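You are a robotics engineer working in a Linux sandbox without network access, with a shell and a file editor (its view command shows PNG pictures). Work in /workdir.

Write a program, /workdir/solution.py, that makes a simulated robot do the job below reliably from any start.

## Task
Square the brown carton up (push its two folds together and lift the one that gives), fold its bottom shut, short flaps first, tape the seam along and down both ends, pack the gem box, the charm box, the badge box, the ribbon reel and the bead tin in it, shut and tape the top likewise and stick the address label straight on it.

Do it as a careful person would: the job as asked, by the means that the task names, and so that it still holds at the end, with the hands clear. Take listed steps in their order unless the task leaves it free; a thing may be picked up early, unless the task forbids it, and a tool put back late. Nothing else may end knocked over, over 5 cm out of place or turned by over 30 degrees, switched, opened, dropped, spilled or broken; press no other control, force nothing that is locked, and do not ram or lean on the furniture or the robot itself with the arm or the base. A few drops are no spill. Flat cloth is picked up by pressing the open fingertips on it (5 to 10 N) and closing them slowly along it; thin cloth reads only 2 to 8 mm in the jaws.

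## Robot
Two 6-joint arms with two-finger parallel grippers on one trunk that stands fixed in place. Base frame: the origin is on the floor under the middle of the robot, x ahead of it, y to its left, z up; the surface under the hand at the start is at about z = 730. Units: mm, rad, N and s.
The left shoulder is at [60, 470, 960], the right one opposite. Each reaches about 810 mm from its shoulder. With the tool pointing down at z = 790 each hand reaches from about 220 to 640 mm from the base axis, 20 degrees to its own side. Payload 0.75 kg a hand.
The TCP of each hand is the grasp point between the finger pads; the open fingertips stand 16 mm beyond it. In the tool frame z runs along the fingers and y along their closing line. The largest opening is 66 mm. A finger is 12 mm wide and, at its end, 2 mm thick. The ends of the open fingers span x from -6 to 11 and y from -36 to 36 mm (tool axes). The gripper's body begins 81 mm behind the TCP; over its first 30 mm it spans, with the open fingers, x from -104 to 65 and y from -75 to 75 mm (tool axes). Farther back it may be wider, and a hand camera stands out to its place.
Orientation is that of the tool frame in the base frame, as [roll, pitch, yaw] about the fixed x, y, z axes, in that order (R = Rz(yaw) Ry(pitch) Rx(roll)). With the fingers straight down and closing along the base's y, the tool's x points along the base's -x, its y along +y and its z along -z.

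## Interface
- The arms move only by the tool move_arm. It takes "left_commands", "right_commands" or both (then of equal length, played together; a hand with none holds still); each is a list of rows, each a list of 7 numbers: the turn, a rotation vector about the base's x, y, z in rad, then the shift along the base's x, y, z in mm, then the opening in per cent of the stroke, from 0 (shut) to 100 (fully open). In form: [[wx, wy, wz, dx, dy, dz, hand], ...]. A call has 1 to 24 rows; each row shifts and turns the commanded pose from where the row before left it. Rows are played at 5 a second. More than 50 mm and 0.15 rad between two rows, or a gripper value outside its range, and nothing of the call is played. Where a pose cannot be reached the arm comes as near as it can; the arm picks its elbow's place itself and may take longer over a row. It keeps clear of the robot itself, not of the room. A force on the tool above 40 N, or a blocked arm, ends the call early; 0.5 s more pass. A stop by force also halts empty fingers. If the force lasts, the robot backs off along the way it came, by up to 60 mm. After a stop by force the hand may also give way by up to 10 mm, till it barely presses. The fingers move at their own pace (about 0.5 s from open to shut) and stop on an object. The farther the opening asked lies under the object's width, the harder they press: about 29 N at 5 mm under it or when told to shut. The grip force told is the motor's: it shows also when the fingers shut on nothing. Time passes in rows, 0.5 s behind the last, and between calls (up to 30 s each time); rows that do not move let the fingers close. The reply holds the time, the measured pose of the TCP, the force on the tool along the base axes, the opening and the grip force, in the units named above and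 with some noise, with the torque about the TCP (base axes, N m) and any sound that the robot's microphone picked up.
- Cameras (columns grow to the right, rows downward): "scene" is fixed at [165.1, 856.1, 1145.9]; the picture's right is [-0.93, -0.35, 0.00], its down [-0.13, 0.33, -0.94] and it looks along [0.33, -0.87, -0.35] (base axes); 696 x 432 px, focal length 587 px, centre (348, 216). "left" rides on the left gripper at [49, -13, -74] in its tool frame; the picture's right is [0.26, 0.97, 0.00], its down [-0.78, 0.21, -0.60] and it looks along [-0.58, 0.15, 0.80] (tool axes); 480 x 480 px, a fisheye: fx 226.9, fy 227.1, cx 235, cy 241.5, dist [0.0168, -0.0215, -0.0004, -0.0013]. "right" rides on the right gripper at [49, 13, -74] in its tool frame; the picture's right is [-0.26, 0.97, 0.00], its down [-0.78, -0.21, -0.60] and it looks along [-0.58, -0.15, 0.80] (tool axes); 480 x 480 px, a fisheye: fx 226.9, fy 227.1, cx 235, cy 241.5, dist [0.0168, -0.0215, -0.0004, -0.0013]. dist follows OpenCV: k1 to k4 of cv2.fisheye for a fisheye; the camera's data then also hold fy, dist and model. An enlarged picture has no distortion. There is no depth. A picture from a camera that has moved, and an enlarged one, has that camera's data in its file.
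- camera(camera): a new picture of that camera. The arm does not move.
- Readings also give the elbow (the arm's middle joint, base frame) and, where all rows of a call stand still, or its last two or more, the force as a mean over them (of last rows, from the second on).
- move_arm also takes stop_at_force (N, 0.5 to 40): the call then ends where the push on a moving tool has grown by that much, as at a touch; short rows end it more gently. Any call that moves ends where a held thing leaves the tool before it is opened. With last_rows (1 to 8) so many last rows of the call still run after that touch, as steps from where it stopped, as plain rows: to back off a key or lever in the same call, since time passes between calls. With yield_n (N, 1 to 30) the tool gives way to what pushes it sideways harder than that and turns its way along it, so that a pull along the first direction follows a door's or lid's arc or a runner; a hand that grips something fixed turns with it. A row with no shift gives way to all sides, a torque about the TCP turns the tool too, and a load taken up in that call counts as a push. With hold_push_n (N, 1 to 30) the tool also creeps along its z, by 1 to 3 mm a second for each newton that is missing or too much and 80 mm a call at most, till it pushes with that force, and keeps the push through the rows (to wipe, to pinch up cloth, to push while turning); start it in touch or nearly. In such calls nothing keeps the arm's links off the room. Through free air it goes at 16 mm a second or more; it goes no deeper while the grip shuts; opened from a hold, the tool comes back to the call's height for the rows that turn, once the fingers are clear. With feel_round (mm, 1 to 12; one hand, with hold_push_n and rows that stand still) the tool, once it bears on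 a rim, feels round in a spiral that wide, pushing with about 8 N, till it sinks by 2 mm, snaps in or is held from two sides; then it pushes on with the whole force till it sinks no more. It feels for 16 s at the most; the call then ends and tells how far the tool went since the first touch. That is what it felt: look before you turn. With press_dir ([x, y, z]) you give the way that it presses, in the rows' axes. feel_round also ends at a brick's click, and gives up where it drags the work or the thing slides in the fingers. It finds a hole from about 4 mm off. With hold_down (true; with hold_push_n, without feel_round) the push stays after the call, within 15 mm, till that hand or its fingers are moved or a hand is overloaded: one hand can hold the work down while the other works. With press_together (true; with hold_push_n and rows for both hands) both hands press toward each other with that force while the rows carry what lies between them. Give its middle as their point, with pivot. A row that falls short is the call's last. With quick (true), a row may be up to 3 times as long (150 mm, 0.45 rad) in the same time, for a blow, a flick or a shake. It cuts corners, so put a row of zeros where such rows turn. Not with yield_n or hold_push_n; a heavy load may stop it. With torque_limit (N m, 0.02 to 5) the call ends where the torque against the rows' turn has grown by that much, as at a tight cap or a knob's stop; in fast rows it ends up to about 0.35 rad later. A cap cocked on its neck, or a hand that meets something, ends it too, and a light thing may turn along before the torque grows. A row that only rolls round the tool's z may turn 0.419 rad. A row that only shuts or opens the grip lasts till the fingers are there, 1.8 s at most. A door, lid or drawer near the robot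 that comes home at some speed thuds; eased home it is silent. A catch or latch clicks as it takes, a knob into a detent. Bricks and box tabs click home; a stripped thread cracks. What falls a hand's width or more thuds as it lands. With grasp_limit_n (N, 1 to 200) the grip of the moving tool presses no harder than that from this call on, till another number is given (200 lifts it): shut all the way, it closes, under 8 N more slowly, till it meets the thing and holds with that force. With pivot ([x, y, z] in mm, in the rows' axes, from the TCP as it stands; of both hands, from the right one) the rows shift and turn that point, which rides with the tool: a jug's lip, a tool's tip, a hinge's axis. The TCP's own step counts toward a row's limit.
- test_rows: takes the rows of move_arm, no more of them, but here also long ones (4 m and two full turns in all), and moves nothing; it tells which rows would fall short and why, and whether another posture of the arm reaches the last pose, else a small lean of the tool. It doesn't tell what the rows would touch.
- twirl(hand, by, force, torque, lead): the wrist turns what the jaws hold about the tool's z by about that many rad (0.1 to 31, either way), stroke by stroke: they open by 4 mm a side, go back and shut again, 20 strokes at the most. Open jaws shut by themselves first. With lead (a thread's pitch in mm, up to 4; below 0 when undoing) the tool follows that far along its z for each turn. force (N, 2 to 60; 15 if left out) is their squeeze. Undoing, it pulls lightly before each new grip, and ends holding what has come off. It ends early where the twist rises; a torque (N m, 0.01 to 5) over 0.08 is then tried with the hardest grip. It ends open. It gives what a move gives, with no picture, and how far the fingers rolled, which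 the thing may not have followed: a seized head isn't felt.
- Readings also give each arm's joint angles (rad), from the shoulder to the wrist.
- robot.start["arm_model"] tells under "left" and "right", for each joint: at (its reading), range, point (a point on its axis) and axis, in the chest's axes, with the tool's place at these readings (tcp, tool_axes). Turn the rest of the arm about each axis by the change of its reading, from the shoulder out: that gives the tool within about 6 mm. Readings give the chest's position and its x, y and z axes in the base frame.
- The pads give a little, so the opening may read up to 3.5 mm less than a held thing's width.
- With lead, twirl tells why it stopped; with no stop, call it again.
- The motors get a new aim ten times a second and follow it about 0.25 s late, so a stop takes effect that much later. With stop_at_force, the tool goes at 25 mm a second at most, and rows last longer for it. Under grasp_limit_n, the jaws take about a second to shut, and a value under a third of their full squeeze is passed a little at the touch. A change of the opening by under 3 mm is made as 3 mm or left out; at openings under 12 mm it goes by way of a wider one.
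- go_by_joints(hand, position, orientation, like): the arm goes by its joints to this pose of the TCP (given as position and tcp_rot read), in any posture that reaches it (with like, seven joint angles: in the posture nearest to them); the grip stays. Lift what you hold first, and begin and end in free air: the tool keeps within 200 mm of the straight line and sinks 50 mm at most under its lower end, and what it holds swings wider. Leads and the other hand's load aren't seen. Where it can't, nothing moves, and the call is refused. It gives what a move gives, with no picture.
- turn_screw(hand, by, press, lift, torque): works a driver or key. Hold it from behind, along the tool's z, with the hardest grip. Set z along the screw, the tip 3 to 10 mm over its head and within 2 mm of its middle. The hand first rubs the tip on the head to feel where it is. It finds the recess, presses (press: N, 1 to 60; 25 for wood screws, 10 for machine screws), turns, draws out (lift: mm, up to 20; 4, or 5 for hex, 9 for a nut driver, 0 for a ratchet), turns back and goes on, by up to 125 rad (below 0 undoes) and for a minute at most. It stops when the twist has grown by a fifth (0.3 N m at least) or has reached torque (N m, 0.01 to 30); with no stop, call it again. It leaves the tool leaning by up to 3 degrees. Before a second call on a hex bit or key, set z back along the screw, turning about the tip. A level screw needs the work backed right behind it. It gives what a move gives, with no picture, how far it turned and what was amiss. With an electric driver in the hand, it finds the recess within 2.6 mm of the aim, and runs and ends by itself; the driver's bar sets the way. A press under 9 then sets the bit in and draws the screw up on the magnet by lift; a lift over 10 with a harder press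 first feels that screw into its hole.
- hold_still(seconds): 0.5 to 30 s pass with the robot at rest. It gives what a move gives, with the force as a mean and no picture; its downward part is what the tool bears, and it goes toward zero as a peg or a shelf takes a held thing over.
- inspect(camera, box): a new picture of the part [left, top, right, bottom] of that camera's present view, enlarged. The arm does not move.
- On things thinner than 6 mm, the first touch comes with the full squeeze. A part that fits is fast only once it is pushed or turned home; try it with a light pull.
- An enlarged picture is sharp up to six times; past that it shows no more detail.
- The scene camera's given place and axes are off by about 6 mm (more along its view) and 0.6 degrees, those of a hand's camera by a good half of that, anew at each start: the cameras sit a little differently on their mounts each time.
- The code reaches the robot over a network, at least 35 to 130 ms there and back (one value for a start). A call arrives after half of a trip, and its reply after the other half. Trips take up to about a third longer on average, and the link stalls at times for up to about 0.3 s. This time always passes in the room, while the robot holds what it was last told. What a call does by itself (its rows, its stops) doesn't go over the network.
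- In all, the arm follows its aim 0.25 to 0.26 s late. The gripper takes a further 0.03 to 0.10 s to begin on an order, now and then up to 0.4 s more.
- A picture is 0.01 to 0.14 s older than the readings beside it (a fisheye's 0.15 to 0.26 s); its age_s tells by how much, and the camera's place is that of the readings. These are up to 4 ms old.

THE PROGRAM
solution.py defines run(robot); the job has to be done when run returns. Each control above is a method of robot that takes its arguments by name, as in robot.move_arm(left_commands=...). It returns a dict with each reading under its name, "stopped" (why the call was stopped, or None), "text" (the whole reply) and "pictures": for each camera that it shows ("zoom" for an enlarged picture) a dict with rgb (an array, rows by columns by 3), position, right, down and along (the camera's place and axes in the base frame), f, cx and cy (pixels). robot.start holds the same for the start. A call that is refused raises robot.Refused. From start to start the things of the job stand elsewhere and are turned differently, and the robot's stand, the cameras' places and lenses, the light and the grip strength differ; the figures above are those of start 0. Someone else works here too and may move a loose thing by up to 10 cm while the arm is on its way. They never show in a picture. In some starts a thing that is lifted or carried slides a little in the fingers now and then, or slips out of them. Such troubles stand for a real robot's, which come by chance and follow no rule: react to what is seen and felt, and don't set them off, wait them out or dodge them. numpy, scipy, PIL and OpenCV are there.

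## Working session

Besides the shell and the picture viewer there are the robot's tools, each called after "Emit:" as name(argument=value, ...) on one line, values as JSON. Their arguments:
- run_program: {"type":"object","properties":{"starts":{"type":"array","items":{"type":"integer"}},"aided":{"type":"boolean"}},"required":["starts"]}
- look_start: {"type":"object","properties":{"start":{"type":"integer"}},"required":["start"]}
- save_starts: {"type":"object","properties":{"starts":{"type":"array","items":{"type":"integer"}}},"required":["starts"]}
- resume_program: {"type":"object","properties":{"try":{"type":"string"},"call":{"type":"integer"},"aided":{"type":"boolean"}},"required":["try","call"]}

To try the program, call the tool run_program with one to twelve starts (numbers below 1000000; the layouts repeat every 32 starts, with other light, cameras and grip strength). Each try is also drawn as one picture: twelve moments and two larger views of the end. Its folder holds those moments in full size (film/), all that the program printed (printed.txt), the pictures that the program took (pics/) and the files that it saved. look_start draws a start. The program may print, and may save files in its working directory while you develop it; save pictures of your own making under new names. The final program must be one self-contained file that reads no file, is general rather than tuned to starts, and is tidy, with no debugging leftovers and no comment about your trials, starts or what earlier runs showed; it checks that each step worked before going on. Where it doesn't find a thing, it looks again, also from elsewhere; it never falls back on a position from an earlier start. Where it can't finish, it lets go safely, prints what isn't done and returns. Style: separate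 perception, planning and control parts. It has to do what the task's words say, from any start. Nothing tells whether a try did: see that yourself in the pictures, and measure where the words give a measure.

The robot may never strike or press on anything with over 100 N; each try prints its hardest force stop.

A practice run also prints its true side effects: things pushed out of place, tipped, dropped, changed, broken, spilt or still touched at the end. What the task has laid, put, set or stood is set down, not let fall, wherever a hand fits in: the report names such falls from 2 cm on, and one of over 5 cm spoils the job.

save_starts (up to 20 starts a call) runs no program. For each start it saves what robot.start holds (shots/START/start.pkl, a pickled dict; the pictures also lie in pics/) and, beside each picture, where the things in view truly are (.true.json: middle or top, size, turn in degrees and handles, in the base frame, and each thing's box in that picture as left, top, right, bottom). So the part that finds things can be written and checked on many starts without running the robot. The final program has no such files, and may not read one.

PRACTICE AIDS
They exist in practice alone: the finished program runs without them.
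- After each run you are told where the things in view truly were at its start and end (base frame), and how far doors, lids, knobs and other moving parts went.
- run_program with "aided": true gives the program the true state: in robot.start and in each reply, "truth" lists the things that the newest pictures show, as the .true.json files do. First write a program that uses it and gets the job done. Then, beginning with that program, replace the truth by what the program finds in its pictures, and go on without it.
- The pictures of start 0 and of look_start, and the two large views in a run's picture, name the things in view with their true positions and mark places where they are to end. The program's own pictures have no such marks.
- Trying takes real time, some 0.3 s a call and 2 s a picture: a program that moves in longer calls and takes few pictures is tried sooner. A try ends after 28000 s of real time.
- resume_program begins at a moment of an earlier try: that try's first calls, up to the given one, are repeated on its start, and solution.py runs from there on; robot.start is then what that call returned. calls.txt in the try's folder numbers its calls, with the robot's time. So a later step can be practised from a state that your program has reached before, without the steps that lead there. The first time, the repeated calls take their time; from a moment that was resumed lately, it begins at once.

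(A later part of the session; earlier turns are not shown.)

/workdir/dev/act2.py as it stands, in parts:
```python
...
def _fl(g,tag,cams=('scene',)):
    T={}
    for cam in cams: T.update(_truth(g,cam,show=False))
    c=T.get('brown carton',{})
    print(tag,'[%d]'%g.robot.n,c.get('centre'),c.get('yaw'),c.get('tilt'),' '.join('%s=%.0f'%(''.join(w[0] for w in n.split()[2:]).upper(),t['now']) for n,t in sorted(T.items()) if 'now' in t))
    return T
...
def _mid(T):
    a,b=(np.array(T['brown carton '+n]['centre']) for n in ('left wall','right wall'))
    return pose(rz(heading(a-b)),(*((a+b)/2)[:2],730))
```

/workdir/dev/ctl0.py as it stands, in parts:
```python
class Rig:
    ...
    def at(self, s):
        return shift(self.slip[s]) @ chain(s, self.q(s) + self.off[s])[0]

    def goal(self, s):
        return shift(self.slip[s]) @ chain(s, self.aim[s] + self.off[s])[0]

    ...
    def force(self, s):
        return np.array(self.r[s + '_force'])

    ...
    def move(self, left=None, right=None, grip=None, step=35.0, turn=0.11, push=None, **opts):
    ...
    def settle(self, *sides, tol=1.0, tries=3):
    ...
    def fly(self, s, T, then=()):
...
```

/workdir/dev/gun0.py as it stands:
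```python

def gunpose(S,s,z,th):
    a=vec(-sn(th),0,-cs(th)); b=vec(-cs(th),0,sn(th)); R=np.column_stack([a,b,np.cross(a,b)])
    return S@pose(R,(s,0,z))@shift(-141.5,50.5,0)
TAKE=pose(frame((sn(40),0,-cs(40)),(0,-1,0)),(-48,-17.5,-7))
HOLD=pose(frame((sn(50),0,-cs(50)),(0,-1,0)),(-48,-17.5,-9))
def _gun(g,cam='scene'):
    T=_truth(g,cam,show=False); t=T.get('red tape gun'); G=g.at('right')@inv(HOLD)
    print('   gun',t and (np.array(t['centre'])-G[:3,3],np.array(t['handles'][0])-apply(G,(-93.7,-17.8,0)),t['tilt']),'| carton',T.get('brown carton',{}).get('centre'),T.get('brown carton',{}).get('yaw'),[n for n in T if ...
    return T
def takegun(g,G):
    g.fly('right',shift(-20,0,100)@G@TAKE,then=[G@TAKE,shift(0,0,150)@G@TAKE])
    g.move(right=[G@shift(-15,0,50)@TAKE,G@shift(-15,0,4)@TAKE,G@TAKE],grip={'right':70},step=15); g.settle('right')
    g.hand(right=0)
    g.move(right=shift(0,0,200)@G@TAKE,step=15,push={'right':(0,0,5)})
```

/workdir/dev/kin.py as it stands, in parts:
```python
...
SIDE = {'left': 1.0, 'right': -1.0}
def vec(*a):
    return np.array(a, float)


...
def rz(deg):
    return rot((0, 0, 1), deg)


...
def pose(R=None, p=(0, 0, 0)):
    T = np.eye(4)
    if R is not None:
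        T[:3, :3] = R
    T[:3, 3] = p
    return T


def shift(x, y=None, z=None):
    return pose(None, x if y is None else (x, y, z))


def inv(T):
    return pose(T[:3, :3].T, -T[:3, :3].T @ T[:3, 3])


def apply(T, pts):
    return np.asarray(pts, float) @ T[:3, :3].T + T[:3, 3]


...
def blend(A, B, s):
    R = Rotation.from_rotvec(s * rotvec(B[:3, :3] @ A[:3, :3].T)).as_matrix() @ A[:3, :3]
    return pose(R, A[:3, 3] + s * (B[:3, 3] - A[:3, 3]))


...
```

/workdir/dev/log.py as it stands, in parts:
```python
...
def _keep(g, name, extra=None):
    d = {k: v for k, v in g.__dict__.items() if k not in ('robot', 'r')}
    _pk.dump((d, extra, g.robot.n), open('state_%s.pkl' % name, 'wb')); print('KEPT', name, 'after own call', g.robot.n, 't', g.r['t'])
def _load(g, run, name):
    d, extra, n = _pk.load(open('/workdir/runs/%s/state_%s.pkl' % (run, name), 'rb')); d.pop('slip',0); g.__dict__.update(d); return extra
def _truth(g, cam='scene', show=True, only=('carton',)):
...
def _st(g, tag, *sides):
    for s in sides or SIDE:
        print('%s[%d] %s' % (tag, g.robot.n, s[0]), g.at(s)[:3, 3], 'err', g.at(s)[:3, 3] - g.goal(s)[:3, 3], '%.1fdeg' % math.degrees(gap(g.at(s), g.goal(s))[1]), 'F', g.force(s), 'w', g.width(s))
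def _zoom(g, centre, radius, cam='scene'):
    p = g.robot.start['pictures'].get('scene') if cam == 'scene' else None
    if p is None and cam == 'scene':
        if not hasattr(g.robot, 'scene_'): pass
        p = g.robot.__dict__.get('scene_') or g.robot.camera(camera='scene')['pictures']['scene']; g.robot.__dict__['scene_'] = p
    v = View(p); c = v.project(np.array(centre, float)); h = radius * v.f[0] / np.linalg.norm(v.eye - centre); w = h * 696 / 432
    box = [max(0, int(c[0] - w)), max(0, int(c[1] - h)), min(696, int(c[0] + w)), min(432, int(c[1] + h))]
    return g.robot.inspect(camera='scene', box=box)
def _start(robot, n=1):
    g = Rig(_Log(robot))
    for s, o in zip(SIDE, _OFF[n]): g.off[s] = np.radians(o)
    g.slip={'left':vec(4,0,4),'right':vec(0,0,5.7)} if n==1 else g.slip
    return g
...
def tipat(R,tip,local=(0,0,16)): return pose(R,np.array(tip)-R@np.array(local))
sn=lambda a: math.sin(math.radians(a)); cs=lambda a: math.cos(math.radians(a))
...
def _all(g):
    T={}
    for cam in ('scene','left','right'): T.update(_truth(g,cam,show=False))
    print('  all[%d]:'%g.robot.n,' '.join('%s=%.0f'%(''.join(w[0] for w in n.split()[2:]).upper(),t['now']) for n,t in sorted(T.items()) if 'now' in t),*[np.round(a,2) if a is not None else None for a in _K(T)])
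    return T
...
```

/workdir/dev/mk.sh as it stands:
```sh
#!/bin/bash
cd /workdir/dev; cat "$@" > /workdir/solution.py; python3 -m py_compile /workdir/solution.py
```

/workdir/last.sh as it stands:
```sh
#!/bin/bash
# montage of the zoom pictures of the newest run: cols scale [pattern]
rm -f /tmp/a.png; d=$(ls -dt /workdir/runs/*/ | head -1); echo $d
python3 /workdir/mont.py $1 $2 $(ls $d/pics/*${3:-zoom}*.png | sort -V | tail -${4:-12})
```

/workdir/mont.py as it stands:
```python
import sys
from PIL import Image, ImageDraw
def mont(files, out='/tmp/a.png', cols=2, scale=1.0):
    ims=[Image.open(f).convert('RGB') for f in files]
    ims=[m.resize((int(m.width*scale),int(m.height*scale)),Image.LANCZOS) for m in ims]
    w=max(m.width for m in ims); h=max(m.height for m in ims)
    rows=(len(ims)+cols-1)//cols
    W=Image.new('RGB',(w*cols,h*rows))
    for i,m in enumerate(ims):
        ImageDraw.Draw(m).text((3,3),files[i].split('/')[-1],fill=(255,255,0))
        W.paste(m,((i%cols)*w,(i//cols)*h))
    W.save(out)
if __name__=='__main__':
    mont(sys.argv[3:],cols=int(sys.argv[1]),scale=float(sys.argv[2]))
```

View /tmp/a.png

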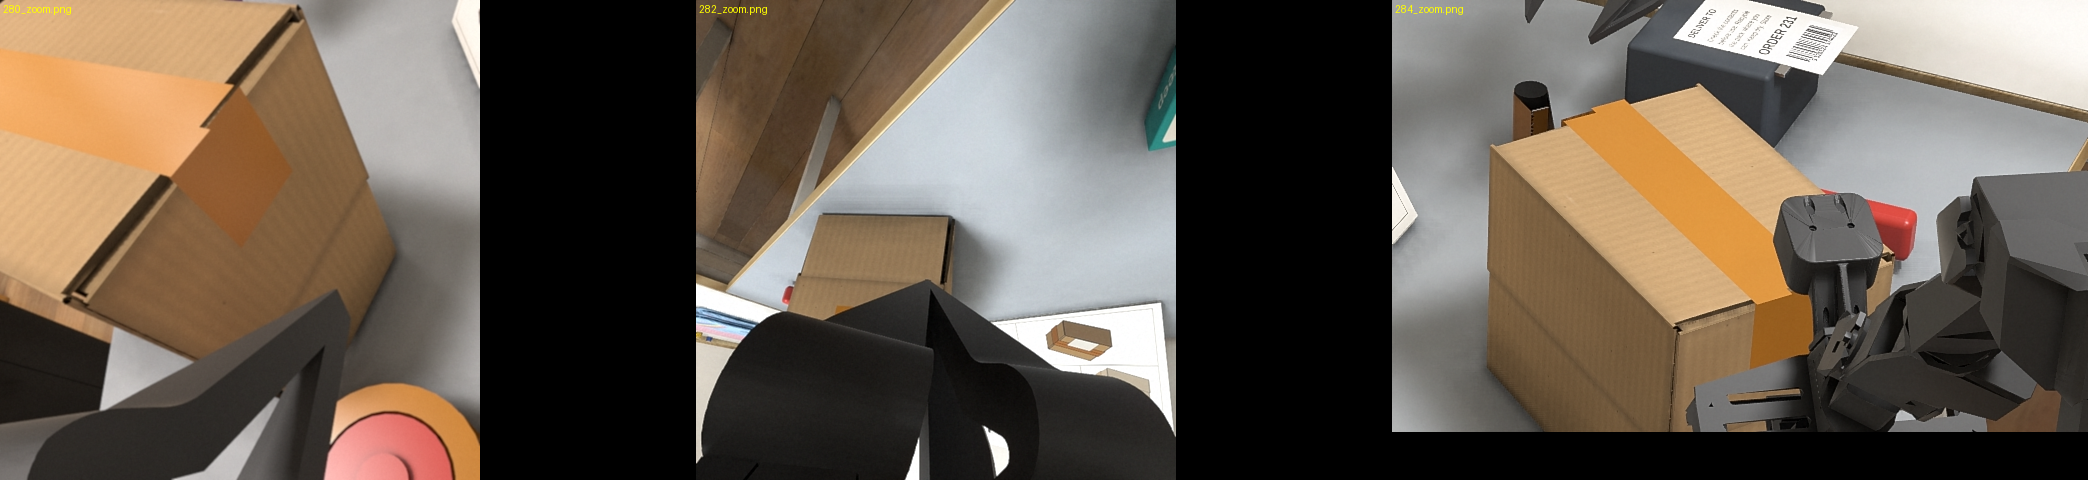

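```bash
cd /workdir
tail -1 runs/052_start1/calls.txt; cd dev; cat >> act2.py <<'E'
def clampgrip(side,out=0,al=40,y=40,z=10):
    s=SIDE[side]; d=vec(0,0.707,0.707); n=vec(s,0,0)
    zt=-(n*cs(al)+d*sn(al)); xt=n*sn(al)-d*cs(al)
    return tipat(np.column_stack([xt,np.cross(zt,xt),zt]),(s*(113.5+out),y,z),(-4,0,16))
E
cat > e27.py <<'E'
def run(robot):
    g=_start(robot); _load(g,'052_start1','taped'); g.slip['right']=vec(0,6,5.7)
    B0=pose(rz(143),(433,-70,851)); B1=pose(np.array([[0,0,1],[1,0,0],[0,1,0.]]),(470,20,808.5))
    corners=np.array([(x,y,z) for x in (-114,114) for y in (-78.5,78.5) for z in (-121,50)])
    path=[]
    for t in np.linspace(0,1,13):
        K=blend(B0,B1,t); K[2,3]+=730-apply(K,corners)[:,2].min()+15; path.append(K)
    g.move(shift(-20,60,60)@g.goal('left'),shift(0,0,80)@g.goal('right'),grip={'left':100,'right':100})
    for s in SIDE: g.fly(s,shift(0,0,40)@B0@clampgrip(s,40),then=[B0@clampgrip(s)]+[K@clampgrip(s) for K in path])
    go=lambda Ks,out=0,f=0,**k: g.move(*[[K@clampgrip(s,out) for K in Ks] for s in SIDE],push={s:-SIDE[s]*f*Ks[-1][:3,0] for s in SIDE},**k)
    go([B0],12); g.settle('left','right'); go([B0],0,0,step=4); _fl(g,'touch'); go([B0]*3,0,8); _st(g,'clamp'); _fl(g,'clamp'); _zoom(g,(440,-30,860),200)
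    go(path[:1],0,8,step=5); _fl(g,'lift')
    for i in range(1,13,4):
        go(path[i:i+4],0,8,step=15); _st(g,'turn'); _fl(g,'turn'); _zoom(g,(440,-30,860),200)
    go([shift(0,0,-2)@B1],0,8,step=5); _fl(g,'down'); go([B1]*2,0,0); go([B1],20,0,step=5); 
    g.move(*[shift(0,0,60)@B1@clampgrip(s,50) for s in SIDE]); _all(g); _zoom(g,(440,-30,860),200)
    _keep(g,'lying')
E
./mk.sh kin.py cam.py ctl0.py log.py gun0.py act2.py e27.py
```

```text
239 330.7 s inspect
```

Emit:
resume_program(try="052_start1", call=239, aided=true)

```text
start 1: the program ran to its end; ended at 362 s after 33 calls; force stops 1, the hardest at 40 N; side effects: oc carton back bottom is still touched; picture: runs/053_start1/film.png
truly, at the start (base frame, mm): brown carton middle [460.0, 80.0, 732.0], turned -90.0 degrees; gem box middle [380.0, 421.0, 744.0], turned -55.0 degrees; brown carton inside top [420.0, 80.0, 808.0], turned -90.0 degrees; charm box middle [486.0, 463.0, 745.0], turned 130.0 degrees; badge box middle [359.0, 238.0, 742.0], turned -20.0 degrees; ribbon reel middle [455.0, 284.0, 744.0], turned 162.0 degrees; bead tin middle [622.0, 427.0, 743.0], turned 68.0 degrees; address label middle [515.0, -440.0, 805.0], turned -90.0 degrees; brown carton back bottom flap middle [376.0, -70.0, 741.0], turned to 0.0 degrees (shut 90.0, open 0.0); brown carton back wall middle [460.0, -70.0, 741.0], turned to 178.0 degrees (shut 90.0, open 0.0); brown carton front bottom flap middle [376.0, 80.0, 732.0], turned to 0.0 degrees (shut 90.0, open 0.0); brown carton left bottom flap middle [380.0, 115.0, 738.0], turned to 0.0 degrees (shut 90.0, open 0.0); brown carton left wall middle [460.0, 115.0, 738.0], turned to 2.0 degrees (shut 90.0, open 0.0); brown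 carton back top flap middle [544.0, -70.0, 741.0], turned to 0.0 degrees (shut 90.0, open 0.0); brown carton front top flap middle [544.0, 80.0, 732.0], turned to 0.0 degrees (shut 90.0, open 0.0); brown carton left top flap middle [540.0, 115.0, 738.0], turned to 0.0 degrees (shut 90.0, open 0.0)
truly, at the end (base frame, mm): brown carton middle [357.0, -107.0, 887.0], turned -68.0 degrees; gem box middle [380.0, 421.0, 744.0], turned -55.0 degrees; brown carton inside top [435.0, -93.0, 921.0], turned -68.0 degrees; charm box middle [486.0, 463.0, 745.0], turned 130.0 degrees; badge box middle [359.0, 238.0, 742.0], turned -20.0 degrees; ribbon reel middle [455.0, 284.0, 744.0], turned 162.0 degrees; bead tin middle [622.0, 427.0, 743.0], turned 68.0 degrees; address label middle [515.0, -440.0, 805.0], turned -90.0 degrees; brown carton right bottom flap middle [459.0, -153.0, 891.0], turned to 90.1 degrees (shut 90.0, open 0.0); brown carton back bottom flap middle [470.0, -75.0, 928.0], turned to 90.3 degrees (shut 90.0, open 0.0); brown carton right wall middle [465.0, -166.0, 836.0], turned to 92.3 degrees (shut 90.0, open 0.0); brown carton front bottom flap middle [401.0, -111.0, 927.0], turned to 90.2 degrees (shut 90.0, open 0.0); brown carton back wall middle [496.0, -42.0, 887.0], turned to 87.7 degrees (shut 90.0, open 0.0); brown carton left bottom flap middle [411.0, -30.0, 957.0], turned to 90.0 degrees (shut 90.0, open 0.0); brown carton right top flap middle [450.0, -134.0, 765.0], turned to 0.0 degrees (shut 90.0, open 0.0); brown carton back top flap middle [480.0, -8.0, 812.0], turned to 0.8 degrees (shut 90.0, open 0.0)
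truly, parts that move: brown carton back bottom flap turns from 90 (shut) to 0 (open) degrees: 0 at the start, 0 to 90.3 on the way, 90.3 at the end; brown carton back wall turns from 90 (shut) to 0 (open) degrees: 178 at the start, 87.7 to 178 on the way, 87.7 at the end; brown carton front bottom flap turns from 90 (shut) to 0 (open) degrees: 0 at the start, 0 to 90.3 on the way, 90.2 at the end; brown carton left bottom flap turns from 90 (shut) to 0 (open) degrees: 0 at the start, 0 to 90 on the way, 90 at the end; brown carton left wall turns from 90 (shut) to 0 (open) degrees: 2 at the start, 2 to 92.3 on the way, 92.3 at the end; brown carton back top flap turns from 90 (shut) to 0 (open) degrees: 0 at the start, -0.1 to 15.3 on the way, 0.8 at the end; brown carton front top flap turns from 90 (shut) to 0 (open) degrees: 0 at the start, 0 to 1.1 on the way, 0.7 at the end; brown carton left top flap turns from 90 (shut) to 0 (open) degrees: 0 at the start, 0 to 0 on the way, -0 at the end
touch [9] [388.0, -133.0, 851.0] -37.0 90 BBF=90 FBF=90 LBF=90 LTF=-0 LW=92 RBF=90 RW=92
clamp[10] l [305.7 -28.1 866.7] err [2.4 0.7 0.6] 0.2deg F [-9.2 12.2  3.5] w 66.0
clamp[10] r [ 504.9 -181.9  865.5] err [-3.4  1.4 -0.6] 0.9deg F [14.  -3.5 -5.1] w 65.8
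clamp [11] [383.0, -130.0, 852.0] -38.0 90 BBF=90 FBF=90 LBF=90 LTF=-0 LW=92 RBF=90 RW=92
lift [15] [383.0, -130.0, 851.0] -41.0 90 BBF=90 FBF=90 LBF=90 LTF=-0 LW=92 RBF=90 RW=92
turn[16] l [351.8  43.5 966.5] err [3.5 5.4 3.6] 2.1deg F [  4.  -10.9  -2.3] w 66.0
turn[16] r [ 472.8 -137.   920.7] err [-25.2  28.7   1.5] 5.1deg F [ 6.6  2.2 -5.6] w 65.8
turn [17] [347.0, -80.0, 851.0] -57.0 90 BBF=90 BW=88 FBF=90 LBF=90 LTF=-0 LW=92 RBF=90 RW=92
turn[19] l [407.1 100.4 953.5] err [-7.9 -0.5 -4.7] 2.6deg F [-8.   5.4  0.2] w 66.0
turn[19] r [ 466.6 -112.5  921.3] err [-21.1  28.8   6.8] 4.4deg F [-11.9  -5.5   3.7] w 65.6
turn [20] [347.0, -80.0, 851.0] -57.0 90 BBF=90 BW=88 FBF=90 FTF=1 LBF=90 LW=92 RBF=90 RW=92
turn[22] l [470.1 130.7 863.9] err [-15.  -17.7  -4.7] 3.9deg F [-13.4   5.9   2.7] w 66.0
turn[22] r [493.4 -90.2 927.8] err [ 8.3 18.2 59.2] 8.2deg F [-12.8 -11.4  29.8] w 62.4
turn [23] [364.0, -69.0, 851.0] -57.0 91 BBF=90 BTF=14 BW=88 FBF=90 LBF=90 LTF=-0 LW=92 RBF=90 RW=92
STOP stopped in row 4 (right hand): the force on the tool passed its limit at 40 N (the readings are from after the stop); the commanded pose is now the measured one []
down [26] [368.0, -66.0, 859.0] -57.0 94 BBF=90 BW=88 FBF=90 LBF=90 LTF=-0 LW=92 RBF=90 RW=92
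  all[32]: BBF=90 BTF=1 BW=88 FBF=90 FTF=1 LBF=90 RBF=90 RTF=0 RW=92 [-0.2  0.4 -0.9] [ 357. -107.  887.] [496. -42. 887.] None [ 465. -166.  836.]
KEPT lying after own call 33 t 361.7
```

```bash
cd /workdir; ./last.sh 3 0.7 zoom 5
```

```text
/workdir/runs/053_start1/
```

View /tmp/a.png

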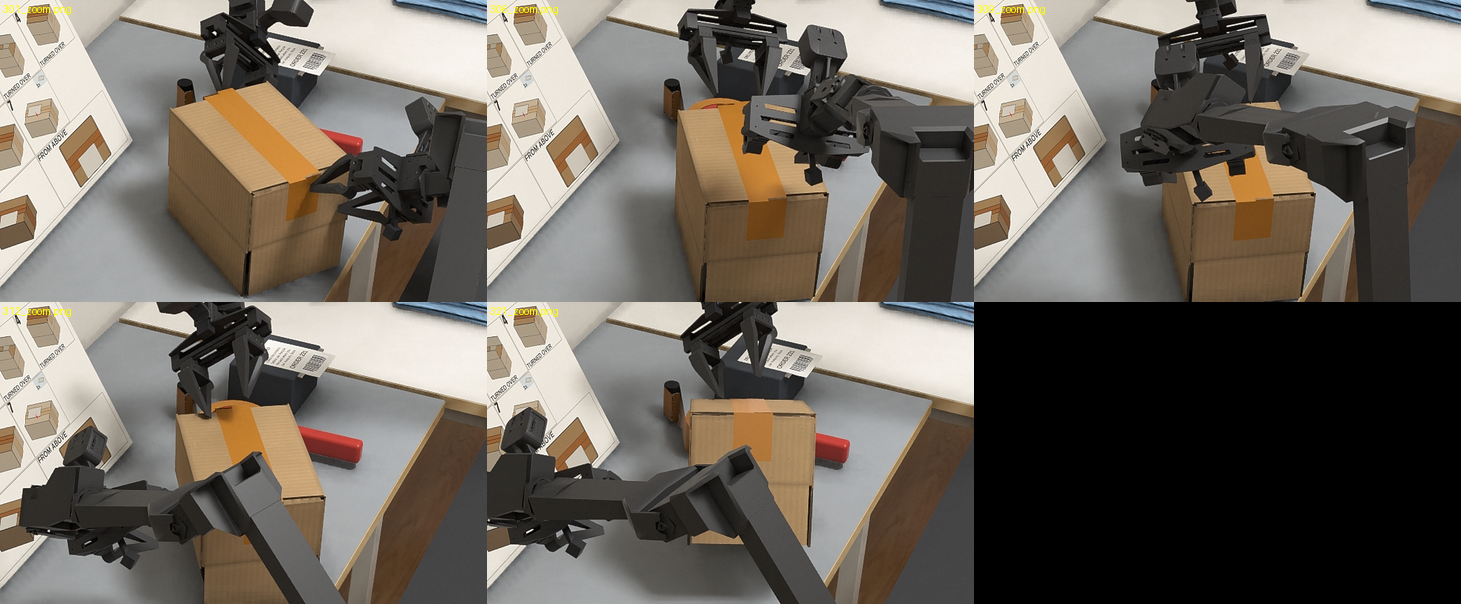

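```bash
cd /workdir/dev; cat util.py | head -60; python3 - <<'E'
import pickle,numpy as np
np.set_printoptions(precision=1,suppress=True,linewidth=200)
f=open('../runs/053_start1/log.pkl','rb')
while True:
    try: n,name,kw,d=pickle.load(f)
    except EOFError: break
    if 6<=n<=17 and name=='move_arm':
        print(n,len(kw.get('left_commands',[])),np.sum(kw.get('left_commands',[[0]*7]),0)[3:6],np.sum(kw.get('right_commands',[[0]*7]),0)[3:6],'L',np.array(d['left_position']),np.array(d['left_force']),'R',np.array(d['right_position']),np.array(d['right_force']))
E
cd ..; python3 mont.py 2 1 runs/053_start1/pics/301_zoom.png $(ls runs/053_start1/pics/30[2-4]_scene.png | head -1)
```

```text
import json,glob,pickle,os,sys
exec(open('/workdir/dev/kin.py').read()); exec(open('/workdir/dev/cam.py').read())
from PIL import Image
def loadpic(f):
    f=f[:-4] if f.endswith('.png') else f
    d=json.load(open(f+'.json')); d['rgb']=np.array(Image.open(f+'.png').convert('RGB')); return d
def truth(i):
    T={}
    for c in ('scene','left','right'):
        for t in json.load(open(f'/workdir/shots/{i}/pics/000_{c}.true.json'))['things']: T[t['name']]=t
    return T
def save(im,f='/tmp/a.png'): Image.fromarray(im).save(f)
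def grid(ims,cols):
    h=max(m.shape[0] for m in ims); w=max(m.shape[1] for m in ims)
    W=np.zeros((h*((len(ims)+cols-1)//cols),w*cols,3),np.uint8)
    for i,m in enumerate(ims):
        if m.ndim==2: m=np.dstack([m]*3)
        W[(i//cols)*h:(i//cols)*h+m.shape[0],(i%cols)*w:(i%cols)*w+m.shape[1]]=m
    return W
def poly(im,v,pts,col=(0,255,0),closed=True,s=1):
    pts=np.asarray(pts,float)
    if closed: pts=np.vstack([pts,pts[:1]])
    q=np.vstack([np.linspace(a,b,12) for a,b in zip(pts[:-1],pts[1:])])
    px=(v.project(q)+0.5)*s-0.5
    cv2.polylines(im,[np.round(px*16).astype(np.int32)],False,col,1,cv2.LINE_AA,4)
def readlog(d):
    L=[]
    with open(f'/workdir/runs/{d}/log.pkl','rb') as f:
        while True:
            try: L.append(pickle.load(f))
            except EOFError: break
    return L
def rpose(r,s): return pose(Rotation.from_euler('xyz',r[s+'_tcp_rot']).as_matrix(),r[s+'_position'])
def rq(r,s): return np.delete(r[s+'_joint angles'],2)
def torques(s,r):
    T,pts,ax=chain(s,rq(r,s)); F=np.array(r[s+'_force']); M=np.array(r[s+'_torque'])
    return np.array([a@(np.cross((T[:3,3]-p)/1000,F)+M) for p,a in zip(pts,ax)])
np.set_printoptions(precision=3,suppress=True,linewidth=200)
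def picfiles(d):
    """call number -> picture file"""
    fs=sorted(f for f in glob.glob(f'/workdir/runs/{d}/pics/*.png') if not os.path.basename(f).startswith('000_'))
    fs.sort(key=lambda f:int(os.path.basename(f).split('_')[0]))
    ns=[n for n,name,kw,r in readlog(d) if name in('camera','inspect')]
    return dict(zip(ns,fs[-len(ns):] if len(fs)>len(ns) else fs))
def ortho(v,z,xr,yr,s=2.0,gridstep=20):
    xs=np.arange(xr[1],xr[0],-1/s); ys=np.arange(yr[1],yr[0],-1/s)
    X,Y=np.meshgrid(xs,ys,indexing='ij'); P=np.dstack([X,Y,np.full_like(X,z)])
    px=v.project(P).astype(np.float32); im=cv2.remap(v.rgb,px[...,0],px[...,1],cv2.INTER_CUBIC)
    if gridstep:
        for x in np.arange(math.ceil(xr[0]/gridstep)*gridstep,xr[1],gridstep):
            r=int((xr[1]-x)*s); im[r:r+1,::4]=(0,255,0); cv2.putText(im,str(int(x)),(2,r-2),0,0.35,(255,255,0),1)
        for y in np.arange(math.ceil(yr[0]/gridstep)*gridstep,yr[1],gridstep):
            c=int((yr[1]-y)*s); im[::4,c:c+1]=(0,255,0); cv2.putText(im,str(int(y)),(c+2,10),0,0.35,(255,255,0),1)
    return im
6 2 [1.3 0.5 0.5] [1.5 4.5 2. ] L [281.8 -36.6 879.4] [  0.1 -11.9  -5.6] R [ 522.2 -195.8  881.4] [10.6  1.1 -5.8]
7 2 [ 0.9 -3.7  4.1] [ -4.9  -0.2 -13.8] L [282.5 -37.6 881.2] [-0.3 -0.8 -4.8] R [ 517.7 -196.6  878.4] [-13.3  -3.3   3. ]
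8 4 [  9.6  -5.4 -12.1] [-9.1  7.9  9.3] L [292.7 -44.  882. ] [-1.8 11.   3.5] R [ 510.8 -190.5  876.3] [16.1  3.  -5.5]
10 3 [19.1  4.6  4.7] [-24.3  28.2   0.1] L [294.4 -43.6 880.6] [-9.2 12.2  3.5] R [ 506.9 -186.8  878.7] [14.  -3.5 -5.1]
14 4 [ 0.4  1.7 28.4] [-1.7 -0.8 15.3] L [295.2 -43.3 895.5] [-7.  -3.1 -7.1] R [ 505.3 -187.6  891.9] [16.7 -4.1 -6.1]
16 10 [30.8 77.7 62.4] [-11.2  19.9  44.6] L [344.9  37.9 970.6] [  4.  -10.9  -2.3] R [ 472.6 -142.4  933.8] [ 6.6  2.2 -5.6]
```

View /tmp/a.png

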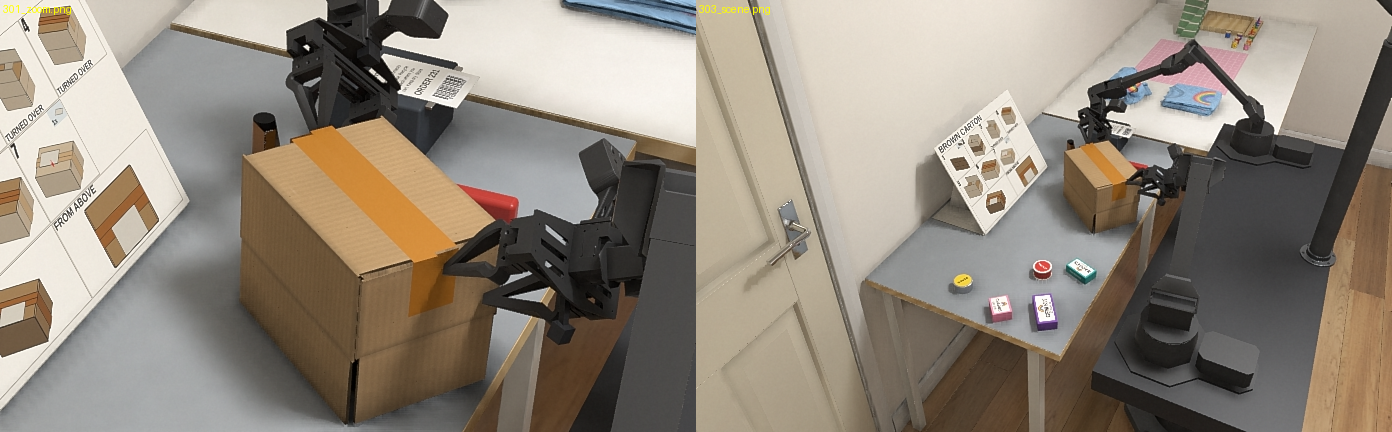

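```bash
cd /workdir/dev; cat > e28.py <<'E'
def run(robot):
    g=_start(robot); _load(g,'052_start1','taped'); g.slip['right']=vec(0,6,5.7)
    B0=pose(rz(143),(433,-70,851))
    cg=lambda s,out=0: clampgrip(s,out,y=25,z=0)
    g.move(shift(-20,60,60)@g.goal('left'),shift(0,0,80)@g.goal('right'),grip={'left':100,'right':100})
    for s in SIDE: g.fly(s,shift(0,0,40)@B0@cg(s,40),then=[B0@cg(s)])
    go=lambda Ks,out=0,f=0,**k: g.move(*[[K@cg(s,out) for K in Ks] for s in SIDE],push={s:-SIDE[s]*f*Ks[-1][:3,0] for s in SIDE},**k)
    def z(tag):
        T=_truth(g,show=False); c=T['brown carton']
        print(tag,c['centre'],c['yaw'],c['tilt'],*[apply(inv(B0)@g.at(s),(-4,0,16)) for s in SIDE],*[B0[:3,:3].T@g.force(s) for s in SIDE])
    go([B0],12); g.settle('left','right'); go([B0],0,0,step=4); z('touch'); _keep(g,'touch')
    for f in (8,14,20):
        go([B0]*3,0,f); z('clamp %d'%f)
        go([shift(0,0,20)@B0],0,f,step=20); z('  up'); g.robot.hold_still(seconds=2); z('  2s')
        go([B0],0,f,step=10); z('  down'); go([B0]*2,0,0); go([B0],3,0); 
        T=_truth(g,show=False); B0=shift(0,0,121)@_mid(T)
        go([B0],3,0); go([B0],0,0)
E
./mk.sh kin.py cam.py ctl0.py log.py gun0.py act2.py e28.py
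```

```text
(no output)
```

Emit:
resume_program(try="052_start1", call=239, aided=true)

```text
start 1: the program ran to its end; ended at 376 s after 48 calls; force stops 0; side effects: oc carton right is still touched; oc carton left is still touched; picture: runs/054_start1/film.png
truly, at the start (base frame, mm): brown carton middle [460.0, 80.0, 732.0], turned -90.0 degrees; gem box middle [380.0, 421.0, 744.0], turned -55.0 degrees; brown carton inside top [420.0, 80.0, 808.0], turned -90.0 degrees; charm box middle [486.0, 463.0, 745.0], turned 130.0 degrees; badge box middle [359.0, 238.0, 742.0], turned -20.0 degrees; ribbon reel middle [455.0, 284.0, 744.0], turned 162.0 degrees; bead tin middle [622.0, 427.0, 743.0], turned 68.0 degrees; address label middle [515.0, -440.0, 805.0], turned -90.0 degrees; brown carton back bottom flap middle [376.0, -70.0, 741.0], turned to 0.0 degrees (shut 90.0, open 0.0); brown carton back wall middle [460.0, -70.0, 741.0], turned to 178.0 degrees (shut 90.0, open 0.0); brown carton front bottom flap middle [376.0, 80.0, 732.0], turned to 0.0 degrees (shut 90.0, open 0.0); brown carton left bottom flap middle [380.0, 115.0, 738.0], turned to 0.0 degrees (shut 90.0, open 0.0); brown carton left wall middle [460.0, 115.0, 738.0], turned to 2.0 degrees (shut 90.0, open 0.0); brown carton back top flap middle [544.0, -70.0, 741.0], turned to 0.0 degrees (shut 90.0, open 0.0); brown carton front top flap middle [544.0, 80.0, 732.0], turned to 0.0 degrees (shut 90.0, open 0.0); brown carton left top flap middle [540.0, 115.0, 738.0], turned to 0.0 degrees (shut 90.0, open 0.0)
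truly, at the end (base frame, mm): brown carton middle [380.0, -128.0, 851.0], turned -40.0 degrees; gem box middle [380.0, 421.0, 744.0], turned -55.0 degrees; brown carton inside top [429.0, -69.0, 891.0], turned -40.0 degrees; charm box middle [486.0, 463.0, 745.0], turned 130.0 degrees; badge box middle [359.0, 238.0, 742.0], turned -20.0 degrees; ribbon reel middle [455.0, 284.0, 744.0], turned 162.0 degrees; bead tin middle [622.0, 427.0, 743.0], turned 68.0 degrees; address label middle [515.0, -440.0, 805.0], turned -90.0 degrees; brown carton right wall middle [513.0, -139.0, 851.0], turned to 92.3 degrees (shut 90.0, open 0.0); brown carton left wall middle [341.0, 4.0, 851.0], turned to 92.3 degrees (shut 90.0, open 0.0); brown carton left bottom flap middle [372.0, -19.0, 893.0], turned to 89.8 degrees (shut 90.0, open 0.0); brown carton right bottom flap middle [483.0, -116.0, 893.0], turned to 89.8 degrees (shut 90.0, open 0.0); brown carton right top flap middle [513.0, -139.0, 772.0], turned to -0.0 degrees (shut 90.0, open 0.0); brown carton left top flap middle [341.0, 4.0, 772.0], turned to -0.0 degrees (shut 90.0, open 0.0); brown carton front bottom flap middle [405.0, -99.0, 897.0], turned to 90.1 degrees (shut 90.0, open 0.0); brown carton back bottom flap middle [449.0, -36.0, 897.0], turned to 90.1 degrees (shut 90.0, open 0.0)
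truly, parts that move: brown carton back bottom flap turns from 90 (shut) to 0 (open) degrees: 0 at the start, 0 to 90.3 on the way, 90.1 at the end; brown carton back wall turns from 90 (shut) to 0 (open) degrees: 178 at the start, 87.7 to 178 on the way, 87.7 at the end; brown carton front bottom flap turns from 90 (shut) to 0 (open) degrees: 0 at the start, 0 to 90.2 on the way, 90.1 at the end; brown carton left bottom flap turns from 90 (shut) to 0 (open) degrees: 0 at the start, 0 to 90 on the way, 89.8 at the end; brown carton left wall turns from 90 (shut) to 0 (open) degrees: 2 at the start, 2 to 92.3 on the way, 92.3 at the end; brown carton back top flap turns from 90 (shut) to 0 (open) degrees: 0 at the start, 0 to 0 on the way, 0 at the end; brown carton front top flap turns from 90 (shut) to 0 (open) degrees: 0 at the start, 0 to 0 on the way, 0 at the end; brown carton left top flap turns from 90 (shut) to 0 (open) degrees: 0 at the start, 0 to 0 on the way, -0 at the end
touch [389.0, -134.0, 851.0] -37.0 90 [114.   26.2   0.1] [-116.2   25.5   -4.3] [ 8.6 -6.6  4.2] [-10.4 -12.   -5.9]
KEPT touch after own call 9 t 344.4
clamp 8 [383.0, -130.0, 852.0] -38.0 90 [112.8  23.6  -0.6] [-109.2   25.6   -1.4] [17.6 -8.1  2.9] [-8.9 -0.2 -4.4]
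  up [383.0, -130.0, 852.0] -38.0 90 [112.7  21.9  17.2] [-109.3   25.4   17.6] [ 6.   2.9 -7.6] [-18.6 -10.7  -5.3]
  2s [383.0, -130.0, 853.0] -38.0 90 [112.7  21.9  17.2] [-109.3   25.4   17.6] [ 6.   2.9 -7.6] [-18.6 -10.7  -5.3]
  down [384.0, -131.0, 852.0] -38.0 90 [111.8  24.1  -0.4] [-110.    27.4   -1.7] [12.4 -2.8  3.7] [-3.5  9.5  3.6]
clamp 14 [378.0, -127.0, 852.0] -40.0 90 [112.1  24.5  -1.3] [-109.5   25.3   -0.9] [19.1 -0.3  4. ] [-19.   -3.5  -4.8]
  up [377.0, -128.0, 855.0] -40.0 90 [112.   22.8  17.6] [-109.7   24.8   20.3] [ 6.8  8.8 -5.9] [-23.   -9.4  -4.6]
  2s [377.0, -128.0, 855.0] -40.0 90 [112.   22.8  17.6] [-109.7   24.8   20.3] [ 6.8  8.8 -5.9] [-23.   -9.4  -4.6]
  down [378.0, -129.0, 852.0] -40.0 90 [111.2  22.9   1.7] [-110.3   27.3   -1.6] [20.5 -3.4  4.2] [-9.8 10.   3.2]
STOP stopped in row 3 (right hand): the arm was blocked (hand on something outside); the commanded pose is now the measured one []
clamp 20 [375.0, -126.0, 851.0] -40.0 90 [111.6  22.8  -0. ] [-110.8   26.6    1.5] [ 3.7 -3.1  1.5] [0.3 2.6 1.2]
STOP stopped in row 3 (right hand): the arm was blocked (hand on something outside); the commanded pose is now the measured one []
  up [380.0, -127.0, 851.0] -40.0 90 [106.3  29.7  42.3] [-114.7   24.8   29.2] [ 2.8 -3.6  1.5] [-1.3 -0.6 -0.3]
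  2s [380.0, -127.0, 851.0] -40.0 90 [106.3  29.7  42.3] [-114.7   24.8   29.2] [ 2.8 -3.6  1.5] [-1.3 -0.6 -0.3]
STOP stopped in row 5 (right hand): the arm was blocked (hand on something outside); the commanded pose is now the measured one []
  down [379.0, -127.0, 851.0] -40.0 90 [106.3  31.9  23.1] [-114.4   24.5   18.8] [ 0.5 -0.3 -1.2] [ 3.6  4.7 -2.5]
```

```bash
cd /workdir/dev; cat > e29.py <<'E'
def run(robot):
    g=_start(robot); _load(g,'054_start1','touch')
    B0=pose(rz(143),(433,-70,851)); al=40
    cg=lambda s,out=0: clampgrip(s,out,al=al,y=15,z=-10)
    go=lambda Ks,out=0,f=0,**k: g.move(*[[K@cg(s,out) for K in Ks] for s in SIDE],push={s:-SIDE[s]*f*Ks[-1][:3,0] for s in SIDE},**k)
    def z(tag,pic=True):
        T=_truth(g,show=False); c=T['brown carton']
        print(tag,c['centre'],c['yaw'],c['tilt'],T['brown carton inside']['top'],*[apply(inv(B0)@g.at(s),(-4,0,16)) for s in SIDE])
        if pic: _zoom(g,(335,-15,860),70)
    for al,w in ((40,100),(25,100),(25,0)):
        go([B0],8,grip={'left':w,'right':w}); go([B0],0,0); go([B0]*3,0,10); z('clamp %d'%al)
        go([shift(0,0,15)@B0],0,10,step=5); z('  up',False); go([shift(0,0,30)@B0],0,10,step=5); z('  up')
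        go([B0],0,10,step=10); z('  down',False); go([B0]*2,0,0); go([B0],3,0); 
        T=_truth(g,show=False); B0=shift(0,0,121)@_mid(T)
E
./mk.sh kin.py cam.py ctl0.py log.py gun0.py act2.py e29.py
```

```text
(no output)
```

Emit:
resume_program(try="054_start1", call=248, aided=true)

```text
start 1: the program ran to its end; ended at 375 s after 45 calls; force stops 0; side effects: none; picture: runs/055_start1/film.png
truly, at the start (base frame, mm): brown carton middle [460.0, 80.0, 732.0], turned -90.0 degrees; gem box middle [380.0, 421.0, 744.0], turned -55.0 degrees; brown carton inside top [420.0, 80.0, 808.0], turned -90.0 degrees; charm box middle [486.0, 463.0, 745.0], turned 130.0 degrees; badge box middle [359.0, 238.0, 742.0], turned -20.0 degrees; ribbon reel middle [455.0, 284.0, 744.0], turned 162.0 degrees; bead tin middle [622.0, 427.0, 743.0], turned 68.0 degrees; address label middle [515.0, -440.0, 805.0], turned -90.0 degrees; brown carton back bottom flap middle [376.0, -70.0, 741.0], turned to 0.0 degrees (shut 90.0, open 0.0); brown carton back wall middle [460.0, -70.0, 741.0], turned to 178.0 degrees (shut 90.0, open 0.0); brown carton front bottom flap middle [376.0, 80.0, 732.0], turned to 0.0 degrees (shut 90.0, open 0.0); brown carton left bottom flap middle [380.0, 115.0, 738.0], turned to 0.0 degrees (shut 90.0, open 0.0); brown carton left wall middle [460.0, 115.0, 738.0], turned to 2.0 degrees (shut 90.0, open 0.0); brown carton back top flap middle [544.0, -70.0, 741.0], turned to 0.0 degrees (shut 90.0, open 0.0); brown carton front top flap middle [544.0, 80.0, 732.0], turned to 0.0 degrees (shut 90.0, open 0.0); brown carton left top flap middle [540.0, 115.0, 738.0], turned to 0.0 degrees (shut 90.0, open 0.0)
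truly, at the end (base frame, mm): brown carton middle [377.0, -129.0, 851.0], turned -41.0 degrees; gem box middle [380.0, 421.0, 744.0], turned -55.0 degrees; brown carton inside top [427.0, -71.0, 891.0], turned -41.0 degrees; charm box middle [486.0, 463.0, 745.0], turned 130.0 degrees; badge box middle [359.0, 238.0, 742.0], turned -20.0 degrees; ribbon reel middle [455.0, 284.0, 744.0], turned 162.0 degrees; bead tin middle [622.0, 427.0, 743.0], turned 68.0 degrees; address label middle [515.0, -440.0, 805.0], turned -90.0 degrees; brown carton right wall middle [510.0, -141.0, 851.0], turned to 92.3 degrees (shut 90.0, open 0.0); brown carton left wall middle [340.0, 4.0, 851.0], turned to 92.3 degrees (shut 90.0, open 0.0); brown carton left top flap middle [340.0, 4.0, 772.0], turned to -0.0 degrees (shut 90.0, open 0.0); brown carton left bottom flap middle [370.0, -19.0, 893.0], turned to 89.8 degrees (shut 90.0, open 0.0); brown carton right top flap middle [509.0, -142.0, 772.0], turned to -0.0 degrees (shut 90.0, open 0.0); brown carton front bottom flap middle [402.0, -100.0, 897.0], turned to 90.1 degrees (shut 90.0, open 0.0); red tape gun middle [504.0, -276.0, 759.0], turned 2.0 degrees; brown carton back bottom flap middle [447.0, -37.0, 897.0], turned to 90.1 degrees (shut 90.0, open 0.0)
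truly, parts that move: brown carton back bottom flap turns from 90 (shut) to 0 (open) degrees: 0 at the start, 0 to 90.3 on the way, 90.1 at the end; brown carton back wall turns from 90 (shut) to 0 (open) degrees: 178 at the start, 87.7 to 178 on the way, 87.7 at the end; brown carton front bottom flap turns from 90 (shut) to 0 (open) degrees: 0 at the start, 0 to 90.2 on the way, 90.1 at the end; brown carton left bottom flap turns from 90 (shut) to 0 (open) degrees: 0 at the start, 0 to 90 on the way, 89.8 at the end; brown carton left wall turns from 90 (shut) to 0 (open) degrees: 2 at the start, 2 to 92.3 on the way, 92.3 at the end; brown carton back top flap turns from 90 (shut) to 0 (open) degrees: 0 at the start, 0 to 0 on the way, 0 at the end; brown carton front top flap turns from 90 (shut) to 0 (open) degrees: 0 at the start, 0 to 0 on the way, 0 at the end; brown carton left top flap turns from 90 (shut) to 0 (open) degrees: 0 at the start, 0 to 0 on the way, -0 at the end
2.0, -130.0, 851.0] -38.0 90 [430.0, -70.0, 891.0] [113.6  14.2   1.7] [-111.9   17.3    0.5]
  up [383.0, -129.0, 852.0] -38.0 90 [430.0, -69.0, 892.0] [113.2  13.5  18.4] [-112.1   16.8   15.9]
  down [386.0, -131.0, 851.0] -38.0 90 [432.0, -70.0, 891.0] [110.9  17.1  -7.1] [-114.4   15.5  -10.8]
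LIMIT right [ 0.2  1.2  0.8 -2.  -1.7  0.3] [ 0.2  1.3  0.6 -1.9 -1.8  0.4]
STOP None ["left hand out of reach, approached as far as the arm can: row 3 (row 3: the arm would meet the robot's body; short by 5.0 mm and 0.087 rad)"]
LIMIT right [ 0.2  1.2  0.7 -1.9 -1.8  0.3] [ 0.2  1.2  0.7 -1.9 -1.8  0.3]
LIMIT right [ 0.2  1.2  0.7 -1.9 -1.8  0.3] [ 0.2  1.2  0.6 -1.9 -1.8  0.3]
LIMIT right [ 0.2  1.2  0.6 -1.9 -1.8  0.3] [ 0.2  1.2  0.6 -1.9 -1.8  0.3]
LIMIT right [ 0.2  1.2  0.6 -1.9 -1.8  0.3] [ 0.2  1.2  0.6 -1.9 -1.8  0.3]
LIMIT right [ 0.2  1.2  0.6 -1.9 -1.8  0.3] [ 0.2  1.2  0.6 -1.9 -1.8  0.3]
clamp 25 [380.0, -128.0, 852.0] -39.0 90 [428.0, -68.0, 891.0] [111.8  15.3 -13.2] [-113.3   18.   -12.6]
LIMIT right [ 0.2  1.2  0.6 -1.9 -1.8  0.3] [ 0.2  1.2  0.6 -1.9 -1.8  0.3]
LIMIT right [ 0.2  1.2  0.6 -1.9 -1.8  0.3] [ 0.2  1.2  0.6 -1.9 -1.8  0.3]
  up [380.0, -128.0, 852.0] -39.0 90 [428.0, -68.0, 892.0] [112.1  14.5   1.3] [-113.4   18.3    2.3]
  up [380.0, -128.0, 852.0] -39.0 90 [428.0, -68.0, 891.0] [112.1  14.4  16.1] [-113.5   17.7   17.5]
LIMIT right [ 0.2  1.2  0.7 -1.9 -1.8  0.3] [ 0.2  1.2  0.6 -1.9 -1.8  0.3]
LIMIT right [ 0.2  1.2  0.6 -1.9 -1.8  0.3] [ 0.2  1.2  0.6 -1.9 -1.8  0.3]
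  down [380.0, -127.0, 852.0] -39.0 90 [428.0, -67.0, 892.0] [112.5  13.6 -12.3] [-113.    16.9   -8. ]
LIMIT right [ 0.2  1.2  0.6 -1.9 -1.8  0.3] [ 0.2  1.2  0.6 -1.9 -1.8  0.3]
LIMIT right [ 0.2  1.2  0.6 -1.9 -1.8  0.3] [ 0.2  1.2  0.6 -1.9 -1.8  0.3]
LIMIT right [ 0.2  1.2  0.6 -1.9 -1.8  0.3] [ 0.2  1.3  0.6 -1.9 -1.8  0.3]
LIMIT right [ 0.2  1.3  0.6 -1.9 -1.8  0.3] [ 0.2  1.2  0.7 -1.9 -1.8  0.3]
STOP None ["left hand out of reach, approached as far as the arm can: row 1 (row 1: the arm would meet the robot's body; short by 9.0 mm and 0.017 rad)"]
clamp 25 [378.0, -127.0, 852.0] -40.0 90 [427.0, -68.0, 891.0] [108.7  19.5 -12.4] [-116.8   16.3   -1.7]
  up [377.0, -127.0, 852.0] -40.0 90 [426.0, -68.0, 892.0] [108.9  20.    0.3] [-116.8   16.9   11.7]
  up [377.0, -127.0, 853.0] -40.0 90 [426.0, -68.0, 893.0] [109.2  18.8  14.8] [-116.3   17.6   26.7]
  down [374.0, -127.0, 854.0] -41.0 90 [424.0, -69.0, 893.0] [110.   15.7 -14. ] [-115.3   18.8   -2. ]
```

```bash
cd /workdir; ./last.sh 2 0.9 zoom 6
```

```text
/workdir/runs/055_start1/
```

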